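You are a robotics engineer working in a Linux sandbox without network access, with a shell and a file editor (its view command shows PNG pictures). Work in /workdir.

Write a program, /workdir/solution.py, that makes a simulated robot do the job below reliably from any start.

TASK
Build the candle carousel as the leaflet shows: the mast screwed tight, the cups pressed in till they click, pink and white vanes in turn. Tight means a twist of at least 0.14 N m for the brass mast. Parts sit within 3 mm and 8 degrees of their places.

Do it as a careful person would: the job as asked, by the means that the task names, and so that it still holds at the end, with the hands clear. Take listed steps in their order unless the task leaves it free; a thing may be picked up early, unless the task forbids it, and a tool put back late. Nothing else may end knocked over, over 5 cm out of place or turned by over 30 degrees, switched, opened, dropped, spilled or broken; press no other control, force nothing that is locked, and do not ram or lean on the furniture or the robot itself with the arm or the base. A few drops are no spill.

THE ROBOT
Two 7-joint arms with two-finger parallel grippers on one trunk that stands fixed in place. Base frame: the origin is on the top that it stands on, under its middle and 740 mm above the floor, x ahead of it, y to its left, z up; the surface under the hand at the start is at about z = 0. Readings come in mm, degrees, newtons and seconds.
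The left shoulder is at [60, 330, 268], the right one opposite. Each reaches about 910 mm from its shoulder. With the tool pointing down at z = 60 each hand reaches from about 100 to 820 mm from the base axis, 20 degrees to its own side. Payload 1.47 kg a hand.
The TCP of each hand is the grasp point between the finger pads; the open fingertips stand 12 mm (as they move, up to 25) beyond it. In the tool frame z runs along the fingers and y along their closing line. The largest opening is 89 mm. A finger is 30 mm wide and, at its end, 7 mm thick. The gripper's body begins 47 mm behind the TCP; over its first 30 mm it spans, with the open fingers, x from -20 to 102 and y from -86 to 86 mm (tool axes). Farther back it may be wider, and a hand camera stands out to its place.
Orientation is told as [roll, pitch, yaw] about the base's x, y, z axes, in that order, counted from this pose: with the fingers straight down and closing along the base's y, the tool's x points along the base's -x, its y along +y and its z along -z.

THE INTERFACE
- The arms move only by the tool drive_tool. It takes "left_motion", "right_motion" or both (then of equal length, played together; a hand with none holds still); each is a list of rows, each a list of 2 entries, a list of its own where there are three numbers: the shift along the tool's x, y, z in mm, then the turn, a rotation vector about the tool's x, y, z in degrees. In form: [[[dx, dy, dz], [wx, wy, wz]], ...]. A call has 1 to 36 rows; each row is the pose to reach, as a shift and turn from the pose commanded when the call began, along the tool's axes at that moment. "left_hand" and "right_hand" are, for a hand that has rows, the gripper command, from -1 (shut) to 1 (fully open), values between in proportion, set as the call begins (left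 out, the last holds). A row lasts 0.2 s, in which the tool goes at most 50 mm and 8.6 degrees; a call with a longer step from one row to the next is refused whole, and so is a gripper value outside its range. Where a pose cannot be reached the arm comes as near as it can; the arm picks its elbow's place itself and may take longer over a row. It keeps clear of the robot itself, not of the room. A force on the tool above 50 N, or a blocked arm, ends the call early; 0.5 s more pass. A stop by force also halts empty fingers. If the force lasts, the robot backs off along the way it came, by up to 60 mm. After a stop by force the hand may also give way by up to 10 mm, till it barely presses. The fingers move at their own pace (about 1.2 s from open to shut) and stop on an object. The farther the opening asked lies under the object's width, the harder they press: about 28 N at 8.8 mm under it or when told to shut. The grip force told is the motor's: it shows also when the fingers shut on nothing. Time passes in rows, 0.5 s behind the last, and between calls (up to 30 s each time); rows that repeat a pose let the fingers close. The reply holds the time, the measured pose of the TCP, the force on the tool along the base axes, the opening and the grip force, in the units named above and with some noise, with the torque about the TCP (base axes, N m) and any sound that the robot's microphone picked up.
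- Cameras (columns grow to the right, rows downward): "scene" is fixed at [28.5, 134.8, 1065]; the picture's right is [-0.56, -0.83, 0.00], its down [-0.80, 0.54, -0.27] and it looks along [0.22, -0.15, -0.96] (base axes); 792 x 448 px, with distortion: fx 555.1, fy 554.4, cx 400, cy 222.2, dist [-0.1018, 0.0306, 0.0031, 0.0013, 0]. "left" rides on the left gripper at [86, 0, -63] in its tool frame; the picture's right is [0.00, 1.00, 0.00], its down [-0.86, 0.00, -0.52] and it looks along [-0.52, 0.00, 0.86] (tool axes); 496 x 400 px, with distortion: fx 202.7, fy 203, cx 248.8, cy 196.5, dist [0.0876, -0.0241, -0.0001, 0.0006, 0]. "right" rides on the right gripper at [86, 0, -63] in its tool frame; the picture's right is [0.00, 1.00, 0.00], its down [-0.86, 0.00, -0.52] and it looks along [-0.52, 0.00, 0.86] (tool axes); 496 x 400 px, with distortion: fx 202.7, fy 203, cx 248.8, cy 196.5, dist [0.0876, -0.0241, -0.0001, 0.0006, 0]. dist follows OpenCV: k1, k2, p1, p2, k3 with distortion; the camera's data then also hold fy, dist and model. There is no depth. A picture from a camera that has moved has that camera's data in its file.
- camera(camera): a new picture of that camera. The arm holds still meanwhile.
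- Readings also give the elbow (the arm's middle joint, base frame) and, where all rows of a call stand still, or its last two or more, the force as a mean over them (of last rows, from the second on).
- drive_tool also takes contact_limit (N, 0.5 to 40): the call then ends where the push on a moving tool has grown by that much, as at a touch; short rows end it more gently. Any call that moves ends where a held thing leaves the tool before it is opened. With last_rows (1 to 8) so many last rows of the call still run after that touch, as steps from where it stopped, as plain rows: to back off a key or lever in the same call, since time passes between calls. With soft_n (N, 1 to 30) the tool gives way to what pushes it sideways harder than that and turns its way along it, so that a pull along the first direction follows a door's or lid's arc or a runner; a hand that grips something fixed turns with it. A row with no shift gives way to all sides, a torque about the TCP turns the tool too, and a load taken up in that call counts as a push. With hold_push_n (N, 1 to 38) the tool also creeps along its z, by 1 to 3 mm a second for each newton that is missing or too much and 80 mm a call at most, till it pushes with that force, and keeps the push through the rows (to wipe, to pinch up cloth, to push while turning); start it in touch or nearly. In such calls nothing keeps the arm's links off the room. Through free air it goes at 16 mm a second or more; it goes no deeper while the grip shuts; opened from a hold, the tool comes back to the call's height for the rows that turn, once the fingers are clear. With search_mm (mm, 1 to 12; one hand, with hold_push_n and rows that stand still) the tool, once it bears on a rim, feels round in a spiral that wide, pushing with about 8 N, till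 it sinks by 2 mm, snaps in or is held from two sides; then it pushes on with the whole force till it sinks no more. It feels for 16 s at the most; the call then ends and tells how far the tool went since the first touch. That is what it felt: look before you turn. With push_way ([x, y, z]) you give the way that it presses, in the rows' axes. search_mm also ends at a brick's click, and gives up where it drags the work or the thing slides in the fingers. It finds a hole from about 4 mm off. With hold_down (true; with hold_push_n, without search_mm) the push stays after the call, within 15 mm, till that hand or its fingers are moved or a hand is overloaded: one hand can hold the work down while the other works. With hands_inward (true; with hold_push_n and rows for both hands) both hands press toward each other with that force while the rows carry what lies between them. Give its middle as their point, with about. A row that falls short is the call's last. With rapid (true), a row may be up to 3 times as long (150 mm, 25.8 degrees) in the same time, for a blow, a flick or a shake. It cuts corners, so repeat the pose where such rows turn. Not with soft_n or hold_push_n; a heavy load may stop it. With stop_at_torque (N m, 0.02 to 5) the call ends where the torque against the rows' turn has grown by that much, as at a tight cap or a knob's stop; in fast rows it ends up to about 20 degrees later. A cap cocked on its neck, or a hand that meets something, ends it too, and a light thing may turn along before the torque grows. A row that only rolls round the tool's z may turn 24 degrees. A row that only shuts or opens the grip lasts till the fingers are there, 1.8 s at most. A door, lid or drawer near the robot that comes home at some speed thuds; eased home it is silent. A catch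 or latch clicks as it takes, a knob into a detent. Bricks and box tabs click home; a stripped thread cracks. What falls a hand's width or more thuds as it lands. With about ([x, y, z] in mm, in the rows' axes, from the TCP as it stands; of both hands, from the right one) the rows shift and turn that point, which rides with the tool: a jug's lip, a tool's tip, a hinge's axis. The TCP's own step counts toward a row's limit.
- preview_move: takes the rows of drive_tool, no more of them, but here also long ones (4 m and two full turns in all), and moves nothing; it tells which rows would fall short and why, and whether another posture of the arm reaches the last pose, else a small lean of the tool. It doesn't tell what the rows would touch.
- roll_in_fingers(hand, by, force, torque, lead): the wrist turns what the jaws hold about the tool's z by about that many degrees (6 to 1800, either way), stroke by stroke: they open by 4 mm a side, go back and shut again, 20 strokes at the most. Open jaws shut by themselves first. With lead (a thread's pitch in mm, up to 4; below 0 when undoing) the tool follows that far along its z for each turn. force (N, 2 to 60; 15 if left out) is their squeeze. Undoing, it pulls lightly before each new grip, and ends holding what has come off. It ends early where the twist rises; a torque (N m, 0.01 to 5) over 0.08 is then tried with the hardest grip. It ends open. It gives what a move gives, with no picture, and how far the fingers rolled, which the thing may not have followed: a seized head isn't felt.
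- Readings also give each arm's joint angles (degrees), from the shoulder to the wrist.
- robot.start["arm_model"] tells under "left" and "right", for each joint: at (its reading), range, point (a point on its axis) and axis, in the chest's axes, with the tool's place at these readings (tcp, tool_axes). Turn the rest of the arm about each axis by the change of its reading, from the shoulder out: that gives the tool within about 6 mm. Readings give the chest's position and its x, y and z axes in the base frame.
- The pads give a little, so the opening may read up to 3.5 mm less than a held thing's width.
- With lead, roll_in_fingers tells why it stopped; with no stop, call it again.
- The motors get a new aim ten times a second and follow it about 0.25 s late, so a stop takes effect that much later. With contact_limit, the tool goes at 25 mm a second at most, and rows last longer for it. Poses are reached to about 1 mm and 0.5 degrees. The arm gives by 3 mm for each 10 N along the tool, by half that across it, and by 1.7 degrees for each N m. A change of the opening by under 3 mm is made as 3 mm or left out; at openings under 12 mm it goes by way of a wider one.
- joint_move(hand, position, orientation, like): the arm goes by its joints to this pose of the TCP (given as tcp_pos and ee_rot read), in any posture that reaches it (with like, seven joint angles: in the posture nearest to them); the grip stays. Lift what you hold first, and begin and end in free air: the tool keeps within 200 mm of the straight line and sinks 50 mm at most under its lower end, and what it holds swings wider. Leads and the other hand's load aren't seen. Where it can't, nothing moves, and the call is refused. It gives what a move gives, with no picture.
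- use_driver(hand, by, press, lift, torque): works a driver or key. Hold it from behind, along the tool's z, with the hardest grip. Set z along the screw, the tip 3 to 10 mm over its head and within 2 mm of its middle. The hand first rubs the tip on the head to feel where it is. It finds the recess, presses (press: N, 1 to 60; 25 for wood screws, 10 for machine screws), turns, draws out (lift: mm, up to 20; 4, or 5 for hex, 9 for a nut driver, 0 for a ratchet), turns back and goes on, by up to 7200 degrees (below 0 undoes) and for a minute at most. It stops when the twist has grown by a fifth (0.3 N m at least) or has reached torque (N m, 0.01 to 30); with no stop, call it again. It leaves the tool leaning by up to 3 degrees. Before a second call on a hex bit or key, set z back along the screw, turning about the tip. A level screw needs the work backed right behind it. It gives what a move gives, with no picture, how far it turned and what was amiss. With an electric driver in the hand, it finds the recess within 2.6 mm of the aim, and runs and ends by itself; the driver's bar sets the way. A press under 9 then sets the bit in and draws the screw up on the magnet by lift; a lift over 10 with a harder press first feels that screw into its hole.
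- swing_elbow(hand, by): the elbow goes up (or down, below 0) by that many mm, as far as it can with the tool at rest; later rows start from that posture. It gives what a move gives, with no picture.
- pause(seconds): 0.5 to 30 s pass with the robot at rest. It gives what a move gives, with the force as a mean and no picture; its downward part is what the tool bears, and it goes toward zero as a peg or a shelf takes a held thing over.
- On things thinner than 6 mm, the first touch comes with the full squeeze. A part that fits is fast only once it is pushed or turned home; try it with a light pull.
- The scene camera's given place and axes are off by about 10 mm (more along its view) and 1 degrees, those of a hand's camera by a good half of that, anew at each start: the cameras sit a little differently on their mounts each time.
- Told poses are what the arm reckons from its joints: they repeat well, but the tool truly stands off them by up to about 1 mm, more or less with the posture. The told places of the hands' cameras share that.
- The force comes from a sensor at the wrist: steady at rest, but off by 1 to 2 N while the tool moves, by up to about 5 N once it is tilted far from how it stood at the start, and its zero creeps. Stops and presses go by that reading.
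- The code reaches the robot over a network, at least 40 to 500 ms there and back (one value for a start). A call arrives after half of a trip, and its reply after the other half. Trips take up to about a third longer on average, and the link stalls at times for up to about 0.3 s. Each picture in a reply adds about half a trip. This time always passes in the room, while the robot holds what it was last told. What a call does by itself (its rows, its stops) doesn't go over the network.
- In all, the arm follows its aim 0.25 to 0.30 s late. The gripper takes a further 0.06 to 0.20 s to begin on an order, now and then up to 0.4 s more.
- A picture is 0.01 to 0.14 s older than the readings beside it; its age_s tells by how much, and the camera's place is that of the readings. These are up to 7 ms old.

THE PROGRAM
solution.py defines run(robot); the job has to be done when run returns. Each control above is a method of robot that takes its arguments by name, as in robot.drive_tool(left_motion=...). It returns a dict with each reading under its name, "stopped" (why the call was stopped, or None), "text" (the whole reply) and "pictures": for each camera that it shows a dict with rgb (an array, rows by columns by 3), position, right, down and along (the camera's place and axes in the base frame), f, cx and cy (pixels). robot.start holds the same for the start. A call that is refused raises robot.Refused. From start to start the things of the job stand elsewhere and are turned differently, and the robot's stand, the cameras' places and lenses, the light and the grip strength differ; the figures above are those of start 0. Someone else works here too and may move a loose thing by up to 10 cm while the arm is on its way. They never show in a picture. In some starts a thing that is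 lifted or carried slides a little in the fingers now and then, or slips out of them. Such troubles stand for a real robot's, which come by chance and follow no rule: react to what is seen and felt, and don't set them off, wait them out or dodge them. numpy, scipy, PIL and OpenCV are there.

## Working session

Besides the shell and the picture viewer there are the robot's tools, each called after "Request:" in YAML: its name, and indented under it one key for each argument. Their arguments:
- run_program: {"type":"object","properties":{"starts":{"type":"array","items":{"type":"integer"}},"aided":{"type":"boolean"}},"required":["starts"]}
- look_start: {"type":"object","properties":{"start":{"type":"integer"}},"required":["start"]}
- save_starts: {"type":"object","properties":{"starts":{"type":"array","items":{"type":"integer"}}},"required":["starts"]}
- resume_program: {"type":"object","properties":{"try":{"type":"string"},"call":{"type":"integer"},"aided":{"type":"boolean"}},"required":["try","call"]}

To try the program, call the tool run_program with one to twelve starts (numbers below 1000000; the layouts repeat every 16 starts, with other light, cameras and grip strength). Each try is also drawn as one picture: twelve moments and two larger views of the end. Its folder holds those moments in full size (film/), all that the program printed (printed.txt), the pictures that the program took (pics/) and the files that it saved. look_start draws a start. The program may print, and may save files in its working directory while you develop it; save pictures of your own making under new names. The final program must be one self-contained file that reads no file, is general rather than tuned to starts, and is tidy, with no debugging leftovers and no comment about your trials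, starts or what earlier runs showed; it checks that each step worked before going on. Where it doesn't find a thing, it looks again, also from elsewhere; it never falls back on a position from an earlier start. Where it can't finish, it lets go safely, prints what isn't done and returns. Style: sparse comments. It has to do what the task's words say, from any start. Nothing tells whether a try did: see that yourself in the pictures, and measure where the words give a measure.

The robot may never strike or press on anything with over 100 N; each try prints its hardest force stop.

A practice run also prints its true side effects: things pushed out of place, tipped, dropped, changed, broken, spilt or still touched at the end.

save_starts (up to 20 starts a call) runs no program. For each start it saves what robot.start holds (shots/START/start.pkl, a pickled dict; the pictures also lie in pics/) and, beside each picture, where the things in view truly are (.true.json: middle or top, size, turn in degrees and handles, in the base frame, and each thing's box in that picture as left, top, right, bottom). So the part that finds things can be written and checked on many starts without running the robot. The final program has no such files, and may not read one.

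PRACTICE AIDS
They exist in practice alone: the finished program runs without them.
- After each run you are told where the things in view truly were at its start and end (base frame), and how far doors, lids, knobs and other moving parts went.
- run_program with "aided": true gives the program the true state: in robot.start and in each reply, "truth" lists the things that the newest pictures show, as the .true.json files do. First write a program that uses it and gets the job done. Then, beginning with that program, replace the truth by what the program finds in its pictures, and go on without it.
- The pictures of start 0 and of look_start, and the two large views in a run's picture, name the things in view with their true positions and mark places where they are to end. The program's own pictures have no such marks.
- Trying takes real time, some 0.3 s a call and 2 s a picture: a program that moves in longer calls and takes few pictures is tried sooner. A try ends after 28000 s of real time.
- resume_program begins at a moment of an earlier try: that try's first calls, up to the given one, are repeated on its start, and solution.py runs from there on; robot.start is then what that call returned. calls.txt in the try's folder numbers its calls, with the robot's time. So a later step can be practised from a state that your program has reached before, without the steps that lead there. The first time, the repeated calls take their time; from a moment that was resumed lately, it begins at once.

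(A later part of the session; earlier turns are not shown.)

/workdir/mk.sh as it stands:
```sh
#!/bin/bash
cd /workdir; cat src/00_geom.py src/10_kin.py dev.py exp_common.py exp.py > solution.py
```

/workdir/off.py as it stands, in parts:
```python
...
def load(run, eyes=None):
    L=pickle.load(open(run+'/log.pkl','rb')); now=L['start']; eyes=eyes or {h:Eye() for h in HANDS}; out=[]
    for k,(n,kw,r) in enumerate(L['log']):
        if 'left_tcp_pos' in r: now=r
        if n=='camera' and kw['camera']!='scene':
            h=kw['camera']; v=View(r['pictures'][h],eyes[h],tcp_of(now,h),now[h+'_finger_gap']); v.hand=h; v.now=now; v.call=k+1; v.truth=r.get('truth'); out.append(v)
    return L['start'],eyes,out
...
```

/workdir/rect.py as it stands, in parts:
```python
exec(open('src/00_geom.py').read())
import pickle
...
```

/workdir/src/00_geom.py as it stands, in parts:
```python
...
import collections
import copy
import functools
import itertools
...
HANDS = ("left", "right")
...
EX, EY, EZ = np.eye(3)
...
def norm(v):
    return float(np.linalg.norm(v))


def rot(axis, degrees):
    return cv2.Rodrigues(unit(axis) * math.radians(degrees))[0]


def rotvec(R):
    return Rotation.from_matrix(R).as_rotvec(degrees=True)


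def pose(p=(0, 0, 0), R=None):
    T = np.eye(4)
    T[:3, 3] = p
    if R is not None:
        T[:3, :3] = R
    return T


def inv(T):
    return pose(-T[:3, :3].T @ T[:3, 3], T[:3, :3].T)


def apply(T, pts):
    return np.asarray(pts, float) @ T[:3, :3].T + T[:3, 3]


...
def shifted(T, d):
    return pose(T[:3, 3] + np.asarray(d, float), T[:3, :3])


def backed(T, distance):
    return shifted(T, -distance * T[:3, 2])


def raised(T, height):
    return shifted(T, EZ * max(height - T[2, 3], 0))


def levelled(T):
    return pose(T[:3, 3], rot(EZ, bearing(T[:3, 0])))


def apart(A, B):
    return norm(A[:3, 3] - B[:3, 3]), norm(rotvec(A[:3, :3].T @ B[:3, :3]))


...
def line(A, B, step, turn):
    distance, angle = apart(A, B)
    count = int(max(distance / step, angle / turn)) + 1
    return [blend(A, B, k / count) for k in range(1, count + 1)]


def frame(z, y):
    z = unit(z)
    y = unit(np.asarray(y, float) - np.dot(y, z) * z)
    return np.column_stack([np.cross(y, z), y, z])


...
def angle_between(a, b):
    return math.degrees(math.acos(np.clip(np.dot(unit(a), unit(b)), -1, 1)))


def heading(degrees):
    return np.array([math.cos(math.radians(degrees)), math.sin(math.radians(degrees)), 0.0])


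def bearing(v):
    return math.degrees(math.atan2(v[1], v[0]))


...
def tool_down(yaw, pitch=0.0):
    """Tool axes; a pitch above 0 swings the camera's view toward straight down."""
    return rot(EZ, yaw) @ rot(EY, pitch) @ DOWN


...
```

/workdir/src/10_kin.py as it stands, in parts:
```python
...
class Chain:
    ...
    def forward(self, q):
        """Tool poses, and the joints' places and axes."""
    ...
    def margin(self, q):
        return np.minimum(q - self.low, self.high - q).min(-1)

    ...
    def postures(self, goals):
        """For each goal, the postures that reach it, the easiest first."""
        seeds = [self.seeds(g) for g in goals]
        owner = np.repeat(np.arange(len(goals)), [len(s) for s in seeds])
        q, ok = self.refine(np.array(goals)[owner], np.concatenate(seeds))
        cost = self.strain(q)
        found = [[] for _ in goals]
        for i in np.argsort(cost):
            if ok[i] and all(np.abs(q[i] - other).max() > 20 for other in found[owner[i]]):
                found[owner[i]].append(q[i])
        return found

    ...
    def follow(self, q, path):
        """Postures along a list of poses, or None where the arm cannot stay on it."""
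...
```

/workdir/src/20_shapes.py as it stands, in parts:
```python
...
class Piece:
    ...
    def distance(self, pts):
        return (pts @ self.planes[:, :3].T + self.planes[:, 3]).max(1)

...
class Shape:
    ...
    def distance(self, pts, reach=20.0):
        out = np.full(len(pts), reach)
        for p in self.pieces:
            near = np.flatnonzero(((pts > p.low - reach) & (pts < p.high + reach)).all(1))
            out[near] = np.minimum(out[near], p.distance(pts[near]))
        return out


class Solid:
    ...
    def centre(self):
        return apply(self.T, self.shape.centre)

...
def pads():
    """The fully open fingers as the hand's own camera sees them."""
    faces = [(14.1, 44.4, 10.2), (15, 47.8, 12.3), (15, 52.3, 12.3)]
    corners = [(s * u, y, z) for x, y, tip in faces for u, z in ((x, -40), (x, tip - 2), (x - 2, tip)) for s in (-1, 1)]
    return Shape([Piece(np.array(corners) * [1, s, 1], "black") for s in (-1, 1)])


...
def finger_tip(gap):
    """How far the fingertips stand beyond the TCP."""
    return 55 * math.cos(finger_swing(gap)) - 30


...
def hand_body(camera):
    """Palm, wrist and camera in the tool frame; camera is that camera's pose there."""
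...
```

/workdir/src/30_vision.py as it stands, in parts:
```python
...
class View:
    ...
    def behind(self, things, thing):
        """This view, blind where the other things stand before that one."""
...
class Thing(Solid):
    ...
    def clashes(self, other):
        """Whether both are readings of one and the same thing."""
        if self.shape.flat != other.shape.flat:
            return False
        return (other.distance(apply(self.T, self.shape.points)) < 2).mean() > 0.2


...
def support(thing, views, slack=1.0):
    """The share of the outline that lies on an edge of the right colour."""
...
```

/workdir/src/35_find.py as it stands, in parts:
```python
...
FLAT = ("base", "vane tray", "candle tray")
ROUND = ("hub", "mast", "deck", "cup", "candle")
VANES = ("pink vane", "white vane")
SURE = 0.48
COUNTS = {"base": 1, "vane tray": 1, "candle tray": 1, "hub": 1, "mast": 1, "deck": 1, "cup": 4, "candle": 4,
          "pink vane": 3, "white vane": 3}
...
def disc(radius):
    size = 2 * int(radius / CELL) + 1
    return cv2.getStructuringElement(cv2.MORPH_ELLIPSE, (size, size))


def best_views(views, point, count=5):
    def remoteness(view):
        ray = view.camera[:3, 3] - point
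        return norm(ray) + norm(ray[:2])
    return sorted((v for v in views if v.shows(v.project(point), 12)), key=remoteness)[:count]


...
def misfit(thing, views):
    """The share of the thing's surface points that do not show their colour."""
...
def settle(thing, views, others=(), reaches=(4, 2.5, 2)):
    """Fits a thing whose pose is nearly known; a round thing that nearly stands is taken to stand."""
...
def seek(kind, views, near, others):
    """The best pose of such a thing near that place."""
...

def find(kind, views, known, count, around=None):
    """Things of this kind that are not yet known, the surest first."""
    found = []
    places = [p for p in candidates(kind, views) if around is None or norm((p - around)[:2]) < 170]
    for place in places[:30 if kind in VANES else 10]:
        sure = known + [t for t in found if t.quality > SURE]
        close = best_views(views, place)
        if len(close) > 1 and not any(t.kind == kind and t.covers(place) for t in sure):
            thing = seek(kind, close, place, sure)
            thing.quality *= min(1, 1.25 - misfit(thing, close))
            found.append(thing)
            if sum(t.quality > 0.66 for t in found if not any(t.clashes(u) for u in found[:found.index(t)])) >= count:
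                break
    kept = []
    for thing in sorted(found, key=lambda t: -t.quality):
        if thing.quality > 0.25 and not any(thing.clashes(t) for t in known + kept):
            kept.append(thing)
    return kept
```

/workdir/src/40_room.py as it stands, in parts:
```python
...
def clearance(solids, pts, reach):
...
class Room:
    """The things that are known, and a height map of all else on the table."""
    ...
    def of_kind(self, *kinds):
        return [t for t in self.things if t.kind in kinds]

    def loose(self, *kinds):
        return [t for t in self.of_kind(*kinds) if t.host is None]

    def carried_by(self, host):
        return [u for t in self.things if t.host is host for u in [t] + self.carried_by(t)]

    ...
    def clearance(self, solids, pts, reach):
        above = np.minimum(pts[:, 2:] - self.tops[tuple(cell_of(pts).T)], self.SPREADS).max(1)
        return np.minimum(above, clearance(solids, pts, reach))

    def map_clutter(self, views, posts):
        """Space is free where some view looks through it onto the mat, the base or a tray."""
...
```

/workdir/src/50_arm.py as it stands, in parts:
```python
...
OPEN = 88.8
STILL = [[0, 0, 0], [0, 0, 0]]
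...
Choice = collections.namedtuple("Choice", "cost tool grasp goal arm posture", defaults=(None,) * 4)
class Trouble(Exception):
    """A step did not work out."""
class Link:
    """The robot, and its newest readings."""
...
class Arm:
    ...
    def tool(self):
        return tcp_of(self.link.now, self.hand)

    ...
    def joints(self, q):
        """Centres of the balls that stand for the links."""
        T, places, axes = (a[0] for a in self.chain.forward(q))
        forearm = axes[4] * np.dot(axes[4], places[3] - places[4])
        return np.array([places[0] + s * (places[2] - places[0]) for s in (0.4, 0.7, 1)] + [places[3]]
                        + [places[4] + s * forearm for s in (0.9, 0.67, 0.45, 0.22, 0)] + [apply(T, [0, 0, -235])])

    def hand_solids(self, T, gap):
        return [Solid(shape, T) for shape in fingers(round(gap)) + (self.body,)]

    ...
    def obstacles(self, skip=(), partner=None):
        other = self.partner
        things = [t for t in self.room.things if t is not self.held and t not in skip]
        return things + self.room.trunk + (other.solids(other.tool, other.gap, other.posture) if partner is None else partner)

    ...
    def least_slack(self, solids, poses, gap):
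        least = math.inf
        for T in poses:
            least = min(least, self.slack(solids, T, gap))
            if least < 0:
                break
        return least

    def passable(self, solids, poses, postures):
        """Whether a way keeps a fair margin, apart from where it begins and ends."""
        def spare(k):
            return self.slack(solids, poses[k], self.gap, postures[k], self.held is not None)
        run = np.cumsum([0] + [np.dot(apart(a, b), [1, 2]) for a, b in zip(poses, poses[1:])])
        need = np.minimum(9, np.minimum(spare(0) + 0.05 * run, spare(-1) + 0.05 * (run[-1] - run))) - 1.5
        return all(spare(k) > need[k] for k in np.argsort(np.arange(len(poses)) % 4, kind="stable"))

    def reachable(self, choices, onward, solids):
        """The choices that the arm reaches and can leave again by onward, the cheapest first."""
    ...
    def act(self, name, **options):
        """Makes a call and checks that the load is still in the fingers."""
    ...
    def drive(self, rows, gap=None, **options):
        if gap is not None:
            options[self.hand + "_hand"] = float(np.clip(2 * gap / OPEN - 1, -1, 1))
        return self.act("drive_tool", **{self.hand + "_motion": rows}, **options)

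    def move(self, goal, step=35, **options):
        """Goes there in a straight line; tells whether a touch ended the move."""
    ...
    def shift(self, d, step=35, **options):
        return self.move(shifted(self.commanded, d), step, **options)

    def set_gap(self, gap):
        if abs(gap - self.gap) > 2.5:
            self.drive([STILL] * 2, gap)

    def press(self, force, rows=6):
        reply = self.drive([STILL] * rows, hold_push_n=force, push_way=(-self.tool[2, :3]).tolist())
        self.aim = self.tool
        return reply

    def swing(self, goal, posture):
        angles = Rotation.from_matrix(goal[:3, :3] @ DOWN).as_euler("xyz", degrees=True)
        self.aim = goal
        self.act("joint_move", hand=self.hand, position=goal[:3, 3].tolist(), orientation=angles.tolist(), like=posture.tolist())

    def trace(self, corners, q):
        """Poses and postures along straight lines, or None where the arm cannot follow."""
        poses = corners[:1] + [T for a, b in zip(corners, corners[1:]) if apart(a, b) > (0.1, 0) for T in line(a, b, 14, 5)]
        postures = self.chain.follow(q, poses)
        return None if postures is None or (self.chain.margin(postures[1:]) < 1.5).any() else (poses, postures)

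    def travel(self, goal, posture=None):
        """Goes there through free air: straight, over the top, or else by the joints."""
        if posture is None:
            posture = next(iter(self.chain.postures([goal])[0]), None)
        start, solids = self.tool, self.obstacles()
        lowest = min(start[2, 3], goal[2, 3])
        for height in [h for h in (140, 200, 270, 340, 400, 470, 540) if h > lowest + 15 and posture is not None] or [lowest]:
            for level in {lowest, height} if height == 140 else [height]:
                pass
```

```bash
cd /workdir; python - <<'EOF'
p='src/50_arm.py'; s=open(p).read()
a=s.index('    def trace(self')
s=s[:a]+'''    def trace(self, corners, q):
        """Poses and postures along straight lines, or None where the arm cannot follow."""
        poses = corners[:1] + [T for a, b in zip(corners, corners[1:]) for T in line(a, b, 14, 5)]
        postures = self.chain.follow(q, poses)
        if postures is not None and self.chain.margin(postures).min() > min(self.chain.margin(q), 6) - 1:
            return poses, postures
        return None

    def travel(self, goal, posture=None):
        """Goes there through free air: straight, over the top, or else by the joints."""
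        postures = self.chain.postures([goal])[0][:1] if posture is None else [posture]
        start, solids = self.tool, self.obstacles()
        lowest = min(start[2, 3], goal[2, 3])
        heights = [lowest] + [h for h in (140, 200, 270, 340, 400, 470, 540) if h > lowest + 15]
        for posture, height in itertools.product(postures, heights):
            top, over = raised(start, height), raised(goal, height)
            way = self.trace([start, top, over, goal], self.posture)
            if way and np.abs(way[1][-1] - posture).max() < 50 and self.passable(solids, *way):
                return self.glide(top, over, goal)
            up = height > 330 and self.trace([start, top], self.posture)
            down = up and self.trace([goal, over], posture)
            if down:
                arc = np.linspace(up[1][-1], down[1][-1], 30)
                swept = list(self.chain.forward(arc)[0])
                poses = up[0] + swept + [shifted(T, -40 * EZ) for T in swept] + down[0][::-1]
                if self.passable(solids, poses, np.concatenate([up[1], arc, arc, down[1][::-1]])):
                    self.glide(top)
                    self.swing(over, arc[-1])
                    return self.glide(goal)
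        raise Trouble(f"the {self.hand} arm finds no free way")

    def glide(self, *corners):
        for corner in corners:
            if np.dot(apart(self.tool, corner), [1, 1.5]) > 2.5:
                self.move(corner, 40 if self.held is None else 30)

    def steer(self, goal, point):
        """Goes there, then nudges till this point of the tool stands over its place."""
        self.move(goal, 12)
        for _ in range(3):
            error = (apply(goal, point) - apply(self.tool, point)) * [1, 1, 0]
            if norm(error) < 0.3:
                break
            self.shift(error)

    def park(self):
        if not self.parked:
            self.travel(pose([250, self.side * 580, 380], tool_down(self.side * 150)))
            self.parked = True

    # ---- looking

    def lookouts(self, turn):
        """Tool poses for pictures of this arm's half of the table; each turn gives others."""
        lanes = np.array([630, 420, 210] if self.side > 0 else [-420, -210, 0]) + (0, -90, 70)[turn % 3]
        for x, yaw, ys in ((480, 180, lanes), (250, 70, lanes[::-1])):
            for y in ys:
                R = tool_down(self.side * (yaw + (0, 50, 25)[turn % 3]) + (y - self.side * 330) / 8, 15)
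                yield pose([x, y, 360] - R @ self.mount[:3, 3], R)

    def inspect(self, point, count=2, distance=190):
        """Pictures of that place from a few sides."""
        self.partner.park()
        solids, views, taken = self.obstacles(), [], []
        poses = [(far, pose(point, tool_down(yaw)) @ pose(-self.mount[:3, 3] - (distance + far) * self.mount[:3, 2]))
                 for far in (0, 55, 130) for yaw in range(0, 360, 30)]
        choices = [Choice(far / 25, T) for far, T in poses if self.slack(solids, T, self.gap, laden=self.held is not None) > 10]
        choices = list(self.reachable(choices, lambda T: shifted(T, 60 * EZ), solids))
        for _ in range(count + 2):
            choices = [c for c in choices if all(apart(c.tool, T)[1] > 55 for T in taken)]
            if choices and len(views) < count:
                choice = min(choices, key=lambda c: c.cost + np.abs(c.posture - self.posture).max() / 60)
                taken.append(choice.tool)
                with contextlib.suppress(Trouble):
                    self.travel(choice.tool, choice.posture)
                    views.append(self.look())
        return views
'''
open(p,'w').write(s)
p='src/00_geom.py'; s=open(p).read()
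s=s.replace('import copy\n','import contextlib\nimport copy\n')
open(p,'w').write(s)
p='src/10_kin.py'; s=open(p).read()
s=s.replace('''        seeds = [self.seeds(g) for g in goals]
''','''        if not goals:
            return []
        seeds = [self.seeds(g) for g in goals]
''')
open(p,'w').write(s)
EOF
cat > src/60_plan.py <<'EOF'


# ---------------------------------------------------------------- grasps

class Grasp:
    """A tool pose in a thing's frame; with a final one the thing can be put in its place."""

    def __init__(self, point, closing, approach, width, cost, final=False, aside=0.0, family=None):
        R = frame(approach, closing)
        self.T = pose(point - R @ [aside, 0, finger_tip(width)], R)
        self.width, self.cost, self.final, self.family = width, cost, final, family or self
        self.opening = max(width + 11, 14)


# Width, height at which the fingertips cross the axis, lean from the axis, and how far off their middle they cross it.
ROUND_GRIPS = {
    "mast": [(8, 98, 0, 0), (24, 6, 48, -2), (24, 10, 40, 6)],
    "deck": [(57.4, 5.5, 41, 10), (57.4, 5.5, 50, 11), (57.4, 9, 180, 0)],
    "cup": [(19.4, 14.3, 0, 0), (19.4, 17, 25, 8), (19.4, 18.5, 48, 9), (9.4, 8, 180, 0), (9.4, 4.5, 130, -8)],
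    "candle": [(13, 43, 0, 0), (13, 43, 25, 0), (13, 35, 48, -7.5), (13, 28, 132, 7.5)],
    "hub": [(16, 46, 0, 0), (16, 48, 25, 7), (16, 20, 180, 0), (16, 18, 155, -7)],
}


def round_grasps(kind):
    found = []
    for rank, (width, height, lean, aside) in enumerate(ROUND_GRIPS[kind]):
        for side in (1, -1):
            family = None
            for yaw in range(0, 360, 15 if lean < 90 else 30):
                R = rot(EZ, yaw) @ rot(EY, lean)
                cost = 4 * bool(rank) + (lean > 0 and side > 0)
                found.append(Grasp(height * EZ, side * R[:, 1], -R[:, 2], width, cost, lean < 90, -side * aside, family))
                family = found[-1].family
    return found


def vane_grasps():
    found = []
    for side in (1, -1):
        for lean, tips in ((0, 13), (-18, 13.5), (18, 14)):
            R = rot(EY, lean)
            cost = abs(lean) / 9 + 2.5 * (side < 0)
            found.append(Grasp(tips * EZ, side * EY, -R[:, 2], 12, cost, True, -side * (1.5 + 0.12 * max(lean, 0))))
        for lean in (0, -35, 35, -60):
            found.append(Grasp(-3 * EZ, side * EY, rot(EY, lean)[:, 2], 3.6, 1 + abs(lean) / 40, False, -side * lean / 6))
        for way, (along, beyond) in itertools.product(range(-110, 111, 22), ((47, 0), (47, -5), (37, -1))):
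            approach = BLADE[:3, :3] @ -heading(way)
            point = apply(BLADE, along * EX) + beyond * approach
            found.append(Grasp(point, side * BLADE[:3, 2], approach, 2, abs(beyond) / 5 + (along < 40)))
        for way in (90, 120, 150, 210, 240, 270):
            found.append(Grasp(4 * EZ - 3 * heading(way), side * EZ, -heading(way), 36, 2))
    return found


@functools.lru_cache(maxsize=None)
def grasps(kind):
    return sorted(vane_grasps() if kind in VANES else round_grasps(kind), key=lambda g: g.cost)


# How far a part goes in past the rim, how much of that may be left when it first meets its seat, and the push that seats it.
Fitting = collections.namedtuple("Fitting", "entry left push release")
FITTINGS = {"mast": Fitting(11, 7.4, 0, 8), "deck": Fitting(130, 10, 0, 10), "cup": Fitting(10.6, 6.6, 26, 9),
            "candle": Fitting(12, 6, 6, 9), "hub": Fitting(24, 10, 3, 12), **dict.fromkeys(VANES, Fitting(14, 7, 0, 4.5))}


class Plan:
    """Ways to get one thing from where it lies into one of these poses."""

    def __init__(self, arms, thing, goals):
        self.arms, self.thing, self.goals = arms, thing, goals
        self.grasps = grasps(thing.kind)
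        self.best_put = functools.lru_cache(maxsize=None)(lambda arm, g: self.put(arm, g.T, g.width))
        self.suits = functools.lru_cache(maxsize=None)(self.hands_fit)

    def picks(self, arm, among):
        solids, others, choices = arm.obstacles(partner=[]), arm.obstacles([self.thing], []), []
        for grasp in among:
            T = self.thing.T @ grasp.T
            tilt = angle_between(T[:3, 2], -EZ)
            if tilt < 66:
                slack = arm.least_slack(solids, [backed(T, d) for d in (0, 14, 32, 60)], grasp.opening)
                if slack > 0 and arm.slack(others, T, grasp.width) > 0:
                    choices.append(Choice(grasp.cost + (tilt / 30) ** 2 + max(5 - slack, 0) * 0.6, T, grasp))
        return list(itertools.islice(arm.reachable(choices, lambda T: shifted(backed(T, 60), 80 * EZ), others), 40))

    def put(self, arm, grip, width):
        """The best way to put the thing in its place when it is held so."""
        fitting, choices = FITTINGS[self.thing.kind], []
        solids = arm.obstacles([self.thing], [])
        for goal in self.goals:
            T = goal @ grip
            way = [T, backed(T, 20), backed(T, 50)] + [shifted(T, h * EZ) for h in np.arange(20, fitting.entry + 45, 25)]
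            slack = arm.least_slack(solids, way, width + fitting.release)
            if slack > -0.5:
                choices.append(Choice(max(6 - slack, 0) * 0.4, T, goal=goal))
        return next(arm.reachable(choices, lambda T: shifted(T, (fitting.entry + 60) * EZ), solids), None)

    def hands_fit(self, giver, first, second):
        """Whether the other hand can come in for the second grasp, and the giver leave the first."""
        taker = giver.partner
        for out, back in ((0, 0), (0, 25), (25, 0), (0, 60), (60, 0), (0, 110), (110, 0)):
            solids = giver.hand_solids(backed(first.T, out), first.opening if out else first.width)
            pts, need = taker.cloud(round(second.width if out else second.opening + 6))
            if (clearance(solids, apply(backed(second.T, back), pts), 12) < need + 3).any():
                return False
        return True

    def onward(self, arm, grasp, passes=2):
        """The cost of going on from this grasp, and the other hand's grasp if the thing has to be passed."""
        put = grasp.final and self.best_put(arm, grasp.family)
        if put:
            return put.cost + grasp.cost, None
        for final in (True, False)[:passes]:
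            usable = arm.partner if final else arm
            if any(self.best_put(usable, g.family) for g in self.grasps if g.final):
                for second in self.grasps:
                    if second.final == final and (not final or self.best_put(usable, second.family)) and self.suits(arm, grasp, second):
                        cost = self.onward(arm.partner, second, 1 - final)[0]
                        if cost < math.inf:
                            return cost + 6 + (0 if final else second.cost), second
        return math.inf, None

    def best_pick(self, shun=()):
        best = Choice(math.inf)
        for among in ([g for g in self.grasps if g.cost < 4], [g for g in self.grasps if g.cost >= 4]):
            picks = [c for arm in self.arms for c in self.picks(arm, among)] if best.cost > 9 else []
            for pick in sorted(picks, key=lambda c: c.cost)[:30]:
                cost = pick.cost + 5 * shun.count((pick.arm, pick.grasp.family))
                if cost + 6 * (not pick.grasp.final) < best.cost - 1:
                    best = min(best, pick._replace(cost=cost + self.onward(pick.arm, pick.grasp)[0]), key=lambda c: c.cost)
        return best if best.arm else None

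    def meeting(self, giver, second):
        """Where both hands can meet in the air: the giver's choice, and the taker's at a distance."""
        taker, ways = giver.partner, (giver.grip[:3, 2], second.T[:3, 2])
        between = frame(ways[0] - ways[1], ways[0] + ways[1] + 0.01 * giver.grip[:3, 0])
        poses = [pose(place, frame(heading(yaw - 90 * giver.side), -EZ) @ rot(EZ, roll) @ between.T)
                 for place in ([430, 0, 400], [370, 70, 440], [370, -70, 440]) for yaw in (0, -30, 30) for roll in (0, -35, 35, -70, 70)]
        found = []
        for arm, grip in ((giver, giver.grip), (taker, second.T)):
            solids = arm.obstacles([self.thing], [])
            choices = [Choice(0, T @ grip, goal=k) for k, T in enumerate(poses)]
            found.append({c.goal: c for c in reversed(list(arm.reachable(choices, lambda T: backed(T, 110), solids)))})
        for k in sorted(found[0].keys() & found[1].keys(), key=lambda k: found[0][k].cost + found[1][k].cost):
            give, take = found[0][k], found[1][k]
            around = giver.obstacles([self.thing], taker.solids(take.tool, second.opening, take.posture))
            if giver.slack(around, give.tool, giver.gap, give.posture) > 0 and taker.slack(taker.obstacles([self.thing], []), take.tool, OPEN) > 10:
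                return give, take
        raise Trouble("the hands find no place to meet")
EOF
cat > src/70_build.py <<'EOF'


# ---------------------------------------------------------------- building

SEARCH = [(0, 0), (0, 0), (1.1, 0), (-1.1, 0), (0, 1.2), (0, -1.2), (0, 0), (2.2, 0), (-2.2, 0),
          (1.2, 1.4), (-1.2, 1.4), (-1.2, -1.4), (1.2, -1.4)]
HOLES = [HOLE_RADIUS * heading(a) + (BASE_TOP - 10.6) * EZ for a in (0, 90, 180, 270)]


class Builder:
    def __init__(self, robot):
        self.link, self.room = Link(robot), Room()
        self.arms = [Arm(self.link, self.room, hand) for hand in HANDS]
        self.arms[0].partner, self.arms[1].partner = self.arms[::-1]
        self.surveys, self.stale, self.tight, self.shun = 0, True, False, []

    # ---- knowing where things are

    def only(self, kind):
        things = self.room.of_kind(kind)
        if not things:
            self.stale = True
            raise Trouble(f"the {kind} is not found")
        return things[0]

    def nearest_arm(self, point):
        return min(self.arms, key=lambda arm: abs(norm((point - arm.chain.shoulder)[:2]) - 330))

    def survey(self):
        """Looks over the whole table and finds all that is not yet mounted."""
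        room, views = self.room, []
        for arm in self.arms:
            arm.partner.park()
            arm.set_gap(OPEN)
            for T in arm.lookouts(self.surveys):
                with contextlib.suppress(Trouble):
                    arm.travel(T)
                    views.append(arm.look())
        room.things = [t for t in room.things if t.host or t.kind == "base"]
        for base in room.of_kind("base"):
            self.track(base, views, 2000)
        doubtful = []
        for kind, count in COUNTS.items():
            missing = count - len(room.of_kind(kind))
            found = find(kind, views, room.things, missing) if missing else []
            sure = [t for t in found[:missing] if t.quality > SURE + 0.08]
            room.things += sure
            doubtful += found[len(sure):][:3 * (missing - len(sure))]
            if kind == FLAT[-1] and not self.surveys:
                fit(room.things, views, STANDING, reaches=(4, 3, 2), eyes=[arm.eye for arm in self.arms])
        self.surveys += 1
        posts = [np.zeros(3)] + [arm.chain.shoulder for arm in self.arms]
        room.map_clutter(views, posts)
        for guess in doubtful:
            if len(room.of_kind(guess.kind)) < COUNTS[guess.kind] and not guess.shape.flat:
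                close = self.nearest_arm(guess.centre).inspect(guess.centre, 3)
                thing = seek(guess.kind, close or views, guess.centre, room.things)
                if thing.quality > SURE and not any(thing.clashes(t) for t in room.things):
                    room.things.append(thing)
                    room.map_clutter(views, posts)
        self.stale = False

    def track(self, thing, views, within=0):
        """Finds a thing again, with all that it carries; tells whether it was found."""
        others = [t for t in self.room.things if t is not thing]
        close, tries = best_views(views, thing.centre) or views, []
        for turn in np.arange(0, thing.shape.period, 15) if thing.kind == "hub" else [0]:
            tries.append(Thing(thing.kind, thing.T @ pose(R=rot(EZ, turn))))
            settle(tries[-1], close, others, (9, 5, 3, 2))
        best = max(tries, key=lambda t: t.quality)
        if best.quality < SURE and within:
            tries += find(thing.kind, views, [t for t in others if t.host is None], 1, thing.centre, within)
            best = max(tries, key=lambda t: t.quality)
        if best.quality < SURE - 0.1:
            return False
        carried, close = self.room.carried_by(thing), best_views(views, best.centre)

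        def mismatch(T):
            wrong = [misfit(Thing(t.kind, T @ inv(thing.T) @ t.T), close) for t in carried if t.kind in VANES + ("cup",)]
            return sum(wrong) + apart(T, thing.T)[1] / 400
        turns = np.arange(0, 360, thing.shape.period or 360)
        self.room.move(thing, min((best.T @ pose(R=rot(EZ, turn)) for turn in turns), key=mismatch))
        thing.quality = best.quality
        return True

    def study_grip(self, arm, view):
        """Sees how the load lies between the pads."""
        trial = Thing(arm.held.kind, arm.held.T)
        fit([trial], [view], (3, 0.05, 3, 0.05, 5, 0.05), arm.tool[:3, :3], reaches=(8, 5, 3, 2))
        if trial.quality > max(0.2, support(arm.held, [view])):
            arm.held.T, arm.grip = trial.T, inv(trial.T) @ arm.tool

    # ---- where things belong

    def seats(self, kind):
        """The thing that takes a part of this kind, and the free seats in its frame."""
        host = self.only("hub" if kind in VANES else "base")
        if kind in VANES:
            seats = [pose(SLOT_RADIUS * heading(a) + HUB_FACE * EZ, rot(EZ, a)) for a in range(0, 360, 60)]
            for vane in self.room.carried_by(host):
                seats = [s for s in seats if round(apart(s, vane.seat)[1] / 60) % 2 == (vane.kind != kind)]
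        elif kind in ("cup", "candle"):
            seats = [pose(hole + CUP_FLOOR * (kind == "candle") * EZ) for hole in HOLES]
        else:
            seats = [pose(EZ * (BASE_TOP + {"mast": 0, "deck": BOSS_TOP, "hub": MAST_TOP - HUB_BORE}[kind]))]
        taken = [t.seat for t in self.room.of_kind(kind) if t.host is host]
        return host, [s for s in seats if all(apart(s, t)[0] > 5 for t in taken)]

    def plan(self, thing):
        host, seats = self.seats(thing.kind)
        turns = [0] if thing.kind in VANES else range(0, 360, 15 if len(seats) == 1 else 30)
        return Plan(self.arms, thing, [levelled(host.T @ s) @ pose(R=rot(EZ, turn)) for s in seats for turn in turns])

    def on_top(self, thing):
        """Whether it can be lifted without another loose part."""
        others = [t for t in self.room.loose(*ROUND, *VANES) if t is not thing]
        pts = apply(thing.T, thing.shape.points)
        return all(clearance(others, pts + h * EZ, 5).min() > 0 for h in (6, 9, 12, 16, 20, 25, 30))

    # ---- taking

    def fetch(self, kinds):
        """Picks up a part of one of these kinds, the first kind if it can."""
        wanted = [k for k in kinds if sum(t.host is not None for t in self.room.of_kind(k)) < COUNTS[k]]
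        things = sorted(self.room.loose(*wanted), key=lambda t: (not self.on_top(t), kinds.index(t.kind), -t.centre[2] // 5))
        for thing in things:
            pick = self.plan(thing).best_pick(self.shun)
            if pick:
                pick.arm.set_gap(OPEN)
                views = pick.arm.inspect(thing.centre)
                self.confirm(thing, views)
                pick = self.plan(thing).best_pick(self.shun)
                if pick:
                    self.shun.append((pick.arm, pick.grasp.family))
                    self.take(thing, pick, views)
                    return pick.arm
        self.stale = True
        raise Trouble(f"no {kinds[0]} is found where it can be taken")

    def confirm(self, thing, views):
        before = thing.centre
        if not (views and self.track(thing, views)) or norm(thing.centre - before) > 12:
            self.stale = True
            raise Trouble(f"the {thing.kind} is not where it was")

    def take(self, thing, pick, views):
        arm, grasp = pick.arm, pick.grasp
        arm.partner.park()
        arm.set_gap(grasp.opening)
        arm.travel(backed(pick.tool, 60), pick.posture)
        view = arm.look()
        self.confirm(thing, [view] + views)
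        if misfit(thing, [view.behind(self.room.things, thing)]) > 0.6:
            self.stale = True
            raise Trouble(f"the {thing.kind} has been moved")
        goal = thing.T @ grasp.T
        self.stale = True
        arm.steer(backed(goal, 30), np.zeros(3))
        if arm.move(goal, 5, contact_limit=4) and apart(arm.tool, goal)[0] > 3:
            raise Trouble(f"the fingers met something beside the {thing.kind}")
        self.close(arm, thing, grasp)
        arm.shift(25 * EZ, 5)
        arm.shift(45 * EZ, 15)
        self.stale = False
        self.study_grip(arm, arm.look())

    def close(self, arm, thing, grasp):
        """Shuts the fingers; the pads square the thing up and centre it."""
        arm.drive([STILL] * 3, 0)
        if not grasp.width - min(3.5, 0.6 * grasp.width) < arm.gap < grasp.width + 3:
            raise Trouble(f"the fingers did not close on the {thing.kind}")
        off = inv(thing.T @ grasp.T) @ arm.tool
        arm.held, arm.grasp = thing, grasp
        arm.grip = grasp.T @ pose(off[:3, 3] * [1, 0, 1], rot(EY, rotvec(off[:3, :3])[1]))

    def pass_over(self, giver, plan, second):
        taker, thing = giver.partner, giver.held
        give, take = plan.meeting(giver, second)
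        taker.park()
        giver.travel(give.tool, give.posture)
        self.study_grip(giver, giver.look())
        taker.set_gap(second.opening + 6)
        taker.travel(backed(thing.T @ second.T, 110), take.posture)
        taker.move(backed(thing.T @ second.T, 50), 20)
        seen = Thing(thing.kind, thing.T)
        fit([seen], [giver.look(), taker.look()], reaches=(8, 5, 3, 2))
        if seen.quality > 0.3 and apart(seen.T, thing.T)[0] < 8:
            thing.T, giver.grip = seen.T, inv(seen.T) @ giver.tool
        goal = thing.T @ second.T
        taker.steer(backed(goal, 25), np.zeros(3))
        if taker.move(goal, 5, contact_limit=4) and apart(taker.tool, goal)[0] > 3:
            raise Trouble("the hands touched")
        self.close(taker, thing, second)
        giver.held = None
        giver.set_gap(giver.grasp.opening + 4)
        giver.move(backed(giver.commanded, 40), 8)
        giver.move(backed(giver.commanded, 70), 25)
        self.study_grip(taker, taker.look())
        giver.park()
        return taker

    # ---- putting

    def put(self, arm, choice):
        thing = arm.held
        host, seats = self.seats(thing.kind)
        fitting = FITTINGS[thing.kind]
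        seat = min(seats, key=lambda s: apart(host.T @ s, choice.goal)[0])
        turn = pose(R=rot(EZ, bearing(choice.goal[:3, 0]) - bearing((host.T @ seat)[:3, 0])))

        def goal(height=0.0):
            return shifted(levelled(host.T @ seat) @ turn, height * EZ)

        def look():
            view = arm.look()
            self.study_grip(arm, view)
            before = host.T
            if not self.track(host, [view]) or apart(before, host.T)[0] > 10:
                self.relocate(arm)

        arm.partner.park()
        arm.travel(goal(fitting.entry + 45) @ arm.grip, choice.posture)
        look()
        tip = thing.shape.low[2] * EZ
        for attempt, offset in enumerate(SEARCH):
            if offset == (0, 0):
                arm.move(goal(fitting.entry + 7) @ arm.grip, 12)
                look()
            aside = pose(np.append(offset, 0))
            arm.steer(goal(fitting.entry + 4) @ aside @ arm.grip, apply(inv(arm.grip), tip))
            depth = thing.T[2, 3] - goal()[2, 3]
            if fitting.entry > 50 and not arm.shift(-20 * EZ, 2, contact_limit=3):
                arm.shift((38 - depth) * EZ, 5, contact_limit=6)
            if fitting.entry < 50 or thing.T[2, 3] - goal()[2, 3] < 30:
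                arm.shift((goal()[2, 3] - 3 - thing.T[2, 3]) * EZ, 1.5, contact_limit=3)
            if thing.T[2, 3] - goal()[2, 3] < fitting.left:
                break
            arm.shift((goal(fitting.entry + 4)[2, 3] - thing.T[2, 3]) * EZ, 4)
        else:
            raise Trouble(f"the {thing.kind} does not go in")
        self.drive_home(arm, goal())
        arm.held = None
        thing.T, thing.host, thing.seat = goal(), host, seat
        if thing.kind == "mast" and arm.tool[2, 2] < -0.99:
            self.run_down(arm)
        arm.set_gap(arm.grasp.width + fitting.release)
        arm.move(backed(arm.commanded, 20), 5)
        arm.move(backed(arm.commanded, 30), 15)
        self.check(arm, thing)

    def drive_home(self, arm, goal):
        thing = arm.held
        push = FITTINGS[thing.kind].push
        if push:
            heard = arm.press(push)["text"]
            if thing.kind == "cup" and "snap" not in heard:
                heard = arm.press(push + 8, 8)["text"]
                if "snap" not in heard and thing.T[2, 3] > goal[2, 3] + 1:
                    raise Trouble("the cup does not click")
            arm.shift(0.25 * (push - 3) * EZ, 2)

    def relocate(self, arm):
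        """Looks for the carousel from higher up, then starts the step afresh."""
        arm.shift(60 * EZ, 15)
        base = self.only("base")
        views = arm.inspect(base.centre, 3, 380)
        if views and self.track(base, views, 170):
            for hub in self.room.of_kind("hub"):
                if hub.host:
                    self.track(hub, views)
        raise Trouble("the carousel is not where it was")

    def seated(self, thing, views):
        """Whether a mounted part is seen within 3 mm and 8 degrees of its seat."""
        trial = Thing(thing.kind, thing.T)
        settle(trial, views, [t for t in self.room.things if t is not thing])
        return trial.quality > 0.25 and apart(trial.T, thing.T)[0] < 3 and angle_between(trial.T[:3, 2], EZ) < 8

    def check(self, arm, thing):
        arm.set_gap(max(arm.gap, 30))
        views = arm.inspect(thing.centre)
        self.track(thing.host, views)
        if thing.kind == "hub":
            self.track(thing, views)
        if not self.seated(thing, views):
            pass

    # ---- the mast

    def run_down(self, arm):
        """Spins the mast down its thread with the fingertips."""
        for _ in range(4):
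            reply = arm.act("roll_in_fingers", hand=arm.hand, by=1800, force=25, torque=0.07, lead=1.0)
            arm.aim = arm.tool
            if "stopped" in reply["text"]:
                break

    def tighten(self):
        """Takes the mast by its wide foot and turns it till the twist is there."""
        mast, base = self.only("mast"), self.only("base")
        point, choices = 25 * EZ, []
        for arm in self.arms:
            solids, found = arm.obstacles(partner=[]), []
            for yaw in range(0, 360, 15):
                R = tool_down(yaw, -38)
                T = pose(apply(mast.T, point) - R @ [-2, 0, 13], R)
                turned_on = pose(mast.T[:3, 3], rot(EZ, -30)) @ pose(-mast.T[:3, 3]) @ T
                slack = arm.least_slack(solids, [T, turned_on, backed(T, 30), backed(T, 60), backed(turned_on, 60)], 40)
                if slack > 0:
                    found.append(Choice(max(6 - slack, 0), T))
            choices += itertools.islice(arm.reachable(found, lambda T: backed(T, 90), solids), 1)
        if not choices:
            raise Trouble("no hand gets at the foot of the mast")
        choice = min(choices, key=lambda c: c.cost)
        arm, R = choice.arm, choice.tool[:3, :3]
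        arm.partner.park()
        arm.set_gap(40)
        arm.travel(backed(choice.tool, 60), choice.posture)
        if not self.track(base, [arm.look()]):
            self.relocate(arm)
        for _ in range(8):
            T = pose(apply(mast.T, point) - R @ [-2, 0, 13], R)
            if arm.move(T, 5, contact_limit=5):
                raise Trouble("the fingers met the mast")
            arm.drive([STILL] * 3, 0)
            if abs(arm.gap - 24) > 3:
                raise Trouble("the fingers did not close on the foot of the mast")
            down = -arm.tool[2, :3]
            arm.press(10)
            reply = arm.drive([[[0, 0, 0], (down * a).tolist()] for a in range(1, 31)], hold_push_n=10, push_way=down.tolist(),
                              about=[-2, 0, 13], stop_at_torque=0.22)
            arm.aim = arm.tool
            arm.set_gap(40)
            if "torque grew" in (reply["stopped"] or ""):
                self.tight = True
                break
            arm.shift(3 * EZ, 3)
        arm.move(backed(arm.commanded, 60), 15)
        if not self.tight:
            raise Trouble("the mast does not get tight")

    # ---- the whole job

    def mount(self, *kinds):
        arm = next((a for a in self.arms if a.held), None) or self.fetch(kinds)
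        for _ in range(3):
            plan = self.plan(arm.held)
            choice = arm.grasp.final and plan.put(arm, arm.grip, arm.grasp.width)
            if choice:
                self.put(arm, choice)
                self.shun.clear()
                return
            second = plan.onward(arm, arm.grasp)[1]
            if second is None:
                break
            arm = self.pass_over(arm, plan, second)
        raise Trouble(f"no way is found to bring the {arm.held.kind} to its place")

    def attempt(self, step, *args):
        for _ in range(1):
            if self.stale:
                self.survey()
            return step(*args)

    def build(self):
        for arm in self.arms:
            arm.move(raised(arm.tool, 380))
        self.attempt(self.mount, "mast")
        self.attempt(self.tighten)
        for kind in ["deck"] + ["cup"] * 4 + ["candle"] * 4 + ["hub"]:
            self.attempt(self.mount, kind)
        for k in range(6):
            self.attempt(self.mount, *(VANES[::-1] if k % 2 else VANES))
        for arm in self.arms:
            arm.park()


def run(robot):
    Builder(robot).build()
EOF
python - <<'EOF'
p='/workdir/src/35_find.py'; s=open(p).read()
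s=s.replace('count, around=None):','count, around=None, within=0):').replace('[:2]) < 170]\n    for place','[:2]) < within]\n    for place')
open(p,'w').write(s)
EOF
grep -n "within" src/35_find.py
```

```text
161:def find(kind, views, known, count, around=None, within=0):
164:    places = [p for p in candidates(kind, views) if around is None or norm((p - around)[:2]) < within]
```

```bash
cd /workdir; df -h . | tail -1; nproc; python - <<'EOF'
p='src/70_build.py'; s=open(p).read()
a=s.index('    def attempt(self')
s=s[:a]+'''    def mounted(self, kind):
        return sum(t.host is not None for t in self.room.of_kind(kind))

    def steps_left(self):
        """The leaflet's steps that are still to do, in their order."""
        steps = [(f"mount a {kind}", functools.partial(self.mount, kind))
                 for kind in ("mast", "deck", "cup", "candle", "hub") for _ in range(COUNTS[kind] - self.mounted(kind))]
        if not self.tight:
            steps.insert(1 - self.mounted("mast"), ("tighten the mast", self.tighten))
        vanes = sorted((k, kind) for kind in VANES for k in range(self.mounted(kind), COUNTS[kind]))
        return steps + [(f"mount a {kind}", functools.partial(self.mount, kind, *set(VANES) - {kind})) for _, kind in vanes]

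    def step(self):
        if self.stale:
            self.survey()
        self.steps_left()[0][1]()

    def build(self):
        for arm in self.arms:
            arm.move(raised(arm.tool, 380))
        while self.steps_left():
            self.step()
        for arm in self.arms:
            arm.park()


def run(robot):
    Builder(robot).build()
'''
s=s.replace('''sum(t.host is not None for t in self.room.of_kind(k)) < COUNTS[k]]''','''self.mounted(k) < COUNTS[k]]''')
open(p,'w').write(s)
EOF
cat > devrun.py <<'EOF'


# ---------------------------------------------------------------- DEV
import pickle, time, traceback, os
np.set_printoptions(suppress=True, precision=1, linewidth=250)
class Spy:
    def __init__(self, robot):
        self.robot, self.start, self.Refused, self.log = robot, robot.start, robot.Refused, []
        self.f = open('trace.txt', 'w'); self.truth = None; self.n = CFG.get('call', 0); self.pics = 0
    def note(self, *a):
        print(*a, file=self.f, flush=True)
    def __getattr__(self, name):
        fn = getattr(self.robot, name)
        def call(**kw):
            try:
                r = fn(**kw)
            except self.Refused as e:
                self.note('#', self.n, name, 'REFUSED', e); raise
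            self.n += 1
            lite = {k: v for k, v in r.items() if k not in ('text',)}
            if r.get('pictures'):
                lite['pictures'] = {h: {**p, 'rgb': None} for h, p in r['pictures'].items()}; self.pics += 1
            self.log.append((name, {k: v for k, v in kw.items() if not k.endswith('motion')}, lite))
            if name == 'camera':
                self.truth = r.get('truth'); self.note('#', self.n, 'cam', kw['camera'][0], self.pics - 1); return r
            h = [h for h in HANDS if h + '_motion' in kw or kw.get('hand') == h][0]
            opts = ' '.join('%s=%s' % (k[:7], round(v, 2)) for k, v in kw.items() if isinstance(v, (int, float)))
            extra = [l[:75] for l in r.get('text', '').split('\n') if l.strip() and not l.startswith(('left_', 'right_', 'chest', 'time_s', 'left joints', 'right joints', 'taken', 'stops so', 'hardest'))]
            self.note('#', self.n, h[0].upper(), name[:5], len(kw.get(h + '_motion', [])), opts, 't%.0f' % r['time_s'], np.array(r[h + '_tcp_pos']), np.round(r[h + '_ee_rot']).astype(int), 'F', np.array(r[h + '_wrist_force']), 'g', r[h + '_finger_gap'], *[e.replace('the force on the tool changed by', 'TOUCH')[:60] for e in extra])
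            return r
        return call

def state_of(b):
    T = b.room.things
    return dict(things=[(t.kind, t.T, t.quality, T.index(t.host) if t.host else None, t.seat) for t in T], heights=b.room.tops[..., 0].copy(), mat=b.room.mat,
                arms=[(a.eye.fix, a.eye.cast, a.mount, a.parked, a.held and T.index(a.held), a.held and grasps(a.held.kind).index(a.grasp), a.grip) for a in b.arms],
                surveys=b.surveys, stale=b.stale, tight=b.tight, now={k: v for k, v in b.link.now.items() if k not in ('pictures', 'text')})

def restore(b, S):
    T = b.room.things = [Thing(k[0], k[1]) for k in S['things']]
    for t, k in zip(T, S['things']): t.quality, t.host, t.seat = k[2], None if k[3] is None else T[k[3]], k[4]
    b.room.tops = np.stack([cv2.dilate(S['heights'], disc(r)) for r in Room.SPREADS], -1); b.room.mat = S['mat']
    for a, k in zip(b.arms, S['arms']):
        a.eye.fix, a.eye.cast, a.mount, a.parked = k[:4]; a.body = hand_body(a.mount); a.cloud.cache_clear()
        if k[4]: a.held = T[k[4]]; a.grasp = grasps(a.held.kind)[k[5]]; a.grip = k[6]
    b.surveys, b.stale, b.tight = S['surveys'], S['stale'], S['tight']

def describe(x):
    if isinstance(x, Thing): return '%s@%s t%.0f y%.0f q%.2f' % (x.kind, x.centre, angle_between(x.T[:3, 2], EZ), bearing(x.T[:3, 0]), x.quality)
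    if isinstance(x, Arm): return x.hand
    if isinstance(x, Grasp): return 'grasp(w%g z%s y%s)' % (x.width, np.round(x.T[:3, 2], 1), np.round(x.T[:3, 1], 1))
    if isinstance(x, Choice): return 'choice(%.1f %s %s tilt%.0f q%s)' % (x.cost, describe(x.arm), describe(x.grasp), angle_between(x.tool[:3, 2], -EZ), np.round(x.posture).astype(int))
    if isinstance(x, (str, bool, np.bool_)): return str(x)
    return ''

def watch(spy):
    states = {}
    def near_truth(t):
        c = [u for u in spy.truth or [] if t.kind.split()[-1] in u['name'].split()[-1]]
        if not c: return ''
        u = min(c, key=lambda u: norm(np.array(u['centre']) - t.centre))
        return 'TRUE %s t%d y%d' % (np.array(u['centre']) - t.centre, u['tilt'], u['yaw'])
    def wrap_method(cls, name):
        fn = getattr(cls, name)
        def inner(self, *a, **k):
            if name in ('step', 'put', 'pass_over') and cls is Builder:
                states[spy.n] = state_of(self)
            if name == 'step':
                spy.note('==== step at call', spy.n, self.steps_left()[0][0], 'cpu %.0f' % time.process_time())
                if CFG.get('until') and self.steps_left()[0][0].endswith(CFG['until']): raise KeyboardInterrupt
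                CFG['steps'] = CFG.get('steps', 999) - 1
                if CFG['steps'] < 0: raise KeyboardInterrupt
            quiet = name in ('track', 'study_grip', 'best_pick', 'seated', 'step')
            if not quiet: spy.note('>>', name, *[describe(x) for x in a])
            g0 = a[0].grip if name == 'study_grip' else None
            try:
                r = fn(self, *a, **k)
            except Trouble as e:
                if not getattr(e, 'told', 0): spy.note('!! TROUBLE in', name, e); print('TROUBLE', spy.n, name, e); e.told = 1
                raise
            if name in ('track', 'seated'): spy.note('   ' + name, describe(a[0]), r, near_truth(a[0]))
            if name == 'study_grip':
                D = inv(a[0].grasp.T) @ a[0].grip
                spy.note('   grip', D[:3, 3], rotvec(D[:3, :3]), 'chg %.1f/%.1f' % apart(g0, a[0].grip), 'q%.2f' % support(a[0].held, [a[1]]), near_truth(a[0].held))
            if name == 'best_pick': spy.note('   best_pick', describe(self.thing), describe(r) if r else None)
            if name == 'survey':
                spy.note('   found', ' '.join('%s:%.2f' % (t.kind[:4], t.quality) for t in self.room.things)); states[spy.n] = state_of(self)
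                if CFG.get('survey_only'): raise KeyboardInterrupt
            return r
        setattr(cls, name, inner)
    for name in ('step', 'survey', 'track', 'study_grip', 'take', 'pass_over', 'put', 'relocate', 'seated', 'tighten', 'recover', 'lay_down', 'run_down'):
        if hasattr(Builder, name): wrap_method(Builder, name)
    wrap_method(Plan, 'best_pick')
    return states

def run(robot):
    spy = Spy(robot); states = watch(spy)
    b = Builder(spy)
    try:
        if 'try' in CFG:
            restore(b, pickle.load(open('/workdir/runs/%s/states.pkl' % CFG['try'], 'rb'))[CFG['call']])
            b.rise = lambda: None
        b.build()
    except KeyboardInterrupt:
        pass
    except Exception:
        spy.note(traceback.format_exc()); print(traceback.format_exc()[-500:])
    finally:
        states['end'] = state_of(b)
        start = {**spy.start, 'pictures': {h: p for h, p in spy.start['pictures'].items() if h != 'scene'}}
        pickle.dump({'start': start, 'log': spy.log}, open('log.pkl', 'wb')); pickle.dump(states, open('states.pkl', 'wb'))
        print('calls', spy.n, 'pics', spy.pics, 'cpu %.0f' % time.process_time(), 'left', len(b.steps_left()))
EOF
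cat > mk.sh <<'EOF'
#!/bin/bash
# ./mk.sh            -> clean program;  ./mk.sh "{cfg}" -> dev build
cd /workdir
if [ -z "$1" ]; then cat src/*.py > solution.py; else (cat src/*.py; echo "CFG = $1"; cat devrun.py) > solution.py; fi
python -c "import ast;ast.parse(open('solution.py').read())"
EOF
python - <<'EOF'
p='/workdir/src/70_build.py'; s=open(p).read()
s=s.replace('''    def build(self):
        for arm in self.arms:
            arm.move(raised(arm.tool, 380))
''','''    def rise(self):
        for arm in self.arms:
            arm.move(raised(arm.tool, 380))

    def build(self):
        self.rise()
''')
open(p,'w').write(s)
EOF
./mk.sh "dict(survey_only=1)"
```

```text
/dev/vda        252G  1.9G   80G   3% /
2
```

Request:
run_program:
  starts: [0]
  aided: true

```text
start 0: the program ran to its end; ended at 85 s after 40 calls; force stops 0; side effects: none; picture: runs/019_start0/film.png
truly, at the start (base frame, mm): carousel base middle [322.0, 78.0, 17.0], turned -104.0 degrees; toadstool deck middle [377.0, 364.0, 28.0], turned -92.0 degrees; red chime candle middle [276.0, 389.0, 39.0], turned -92.0 degrees; red chime candle middle [274.0, 349.0, 39.0], turned -92.0 degrees; red chime candle middle [273.0, 309.0, 39.0], turned -92.0 degrees; red chime candle middle [272.0, 269.0, 39.0], turned -92.0 degrees; rotor hub middle [229.0, -141.0, 46.0], turned -90.0 degrees; pink vane middle [429.0, -81.0, 31.0], turned -90.0 degrees; white vane middle [146.0, -131.0, 8.0], turned 101.0 degrees; pink vane middle [180.0, -35.0, 17.0], turned -72.0 degrees; white vane middle [263.0, -276.0, 15.0], turned -69.0 degrees; pink vane middle [317.0, -192.0, 24.0], turned 138.0 degrees; white vane middle [485.0, -201.0, 8.0], turned -138.0 degrees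; brass mast middle [380.0, 276.0, 92.0], turned -92.0 degrees; brass candle cup middle [100.0, 198.0, 13.0], turned -85.0 degrees; brass candle cup middle [142.0, 436.0, 13.0], turned 97.0 degrees
truly, at the end (base frame, mm): carousel base middle [322.0, 78.0, 17.0], turned -104.0 degrees; toadstool deck middle [377.0, 364.0, 28.0], turned -92.0 degrees; red chime candle middle [276.0, 389.0, 39.0], turned -92.0 degrees; red chime candle middle [274.0, 349.0, 39.0], turned -92.0 degrees; red chime candle middle [273.0, 309.0, 39.0], turned -92.0 degrees; red chime candle middle [272.0, 269.0, 39.0], turned -92.0 degrees; rotor hub middle [229.0, -141.0, 46.0], turned -90.0 degrees; pink vane middle [429.0, -81.0, 31.0], turned -90.0 degrees; white vane middle [146.0, -131.0, 8.0], turned 101.0 degrees; pink vane middle [180.0, -35.0, 17.0], turned -72.0 degrees; white vane middle [263.0, -276.0, 15.0], turned -69.0 degrees; pink vane middle [317.0, -192.0, 24.0], turned 138.0 degrees; white vane middle [485.0, -201.0, 8.0], turned -138.0 degrees; brass mast middle [380.0, 276.0, 92.0], turned -92.0 degrees; brass candle cup middle [100.0, 198.0, 13.0], turned -85.0 degrees; brass candle cup middle [142.0, 92.0, 13.0], turned 69.0 degrees
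calls 40 pics 15 cpu 20 left 18
```

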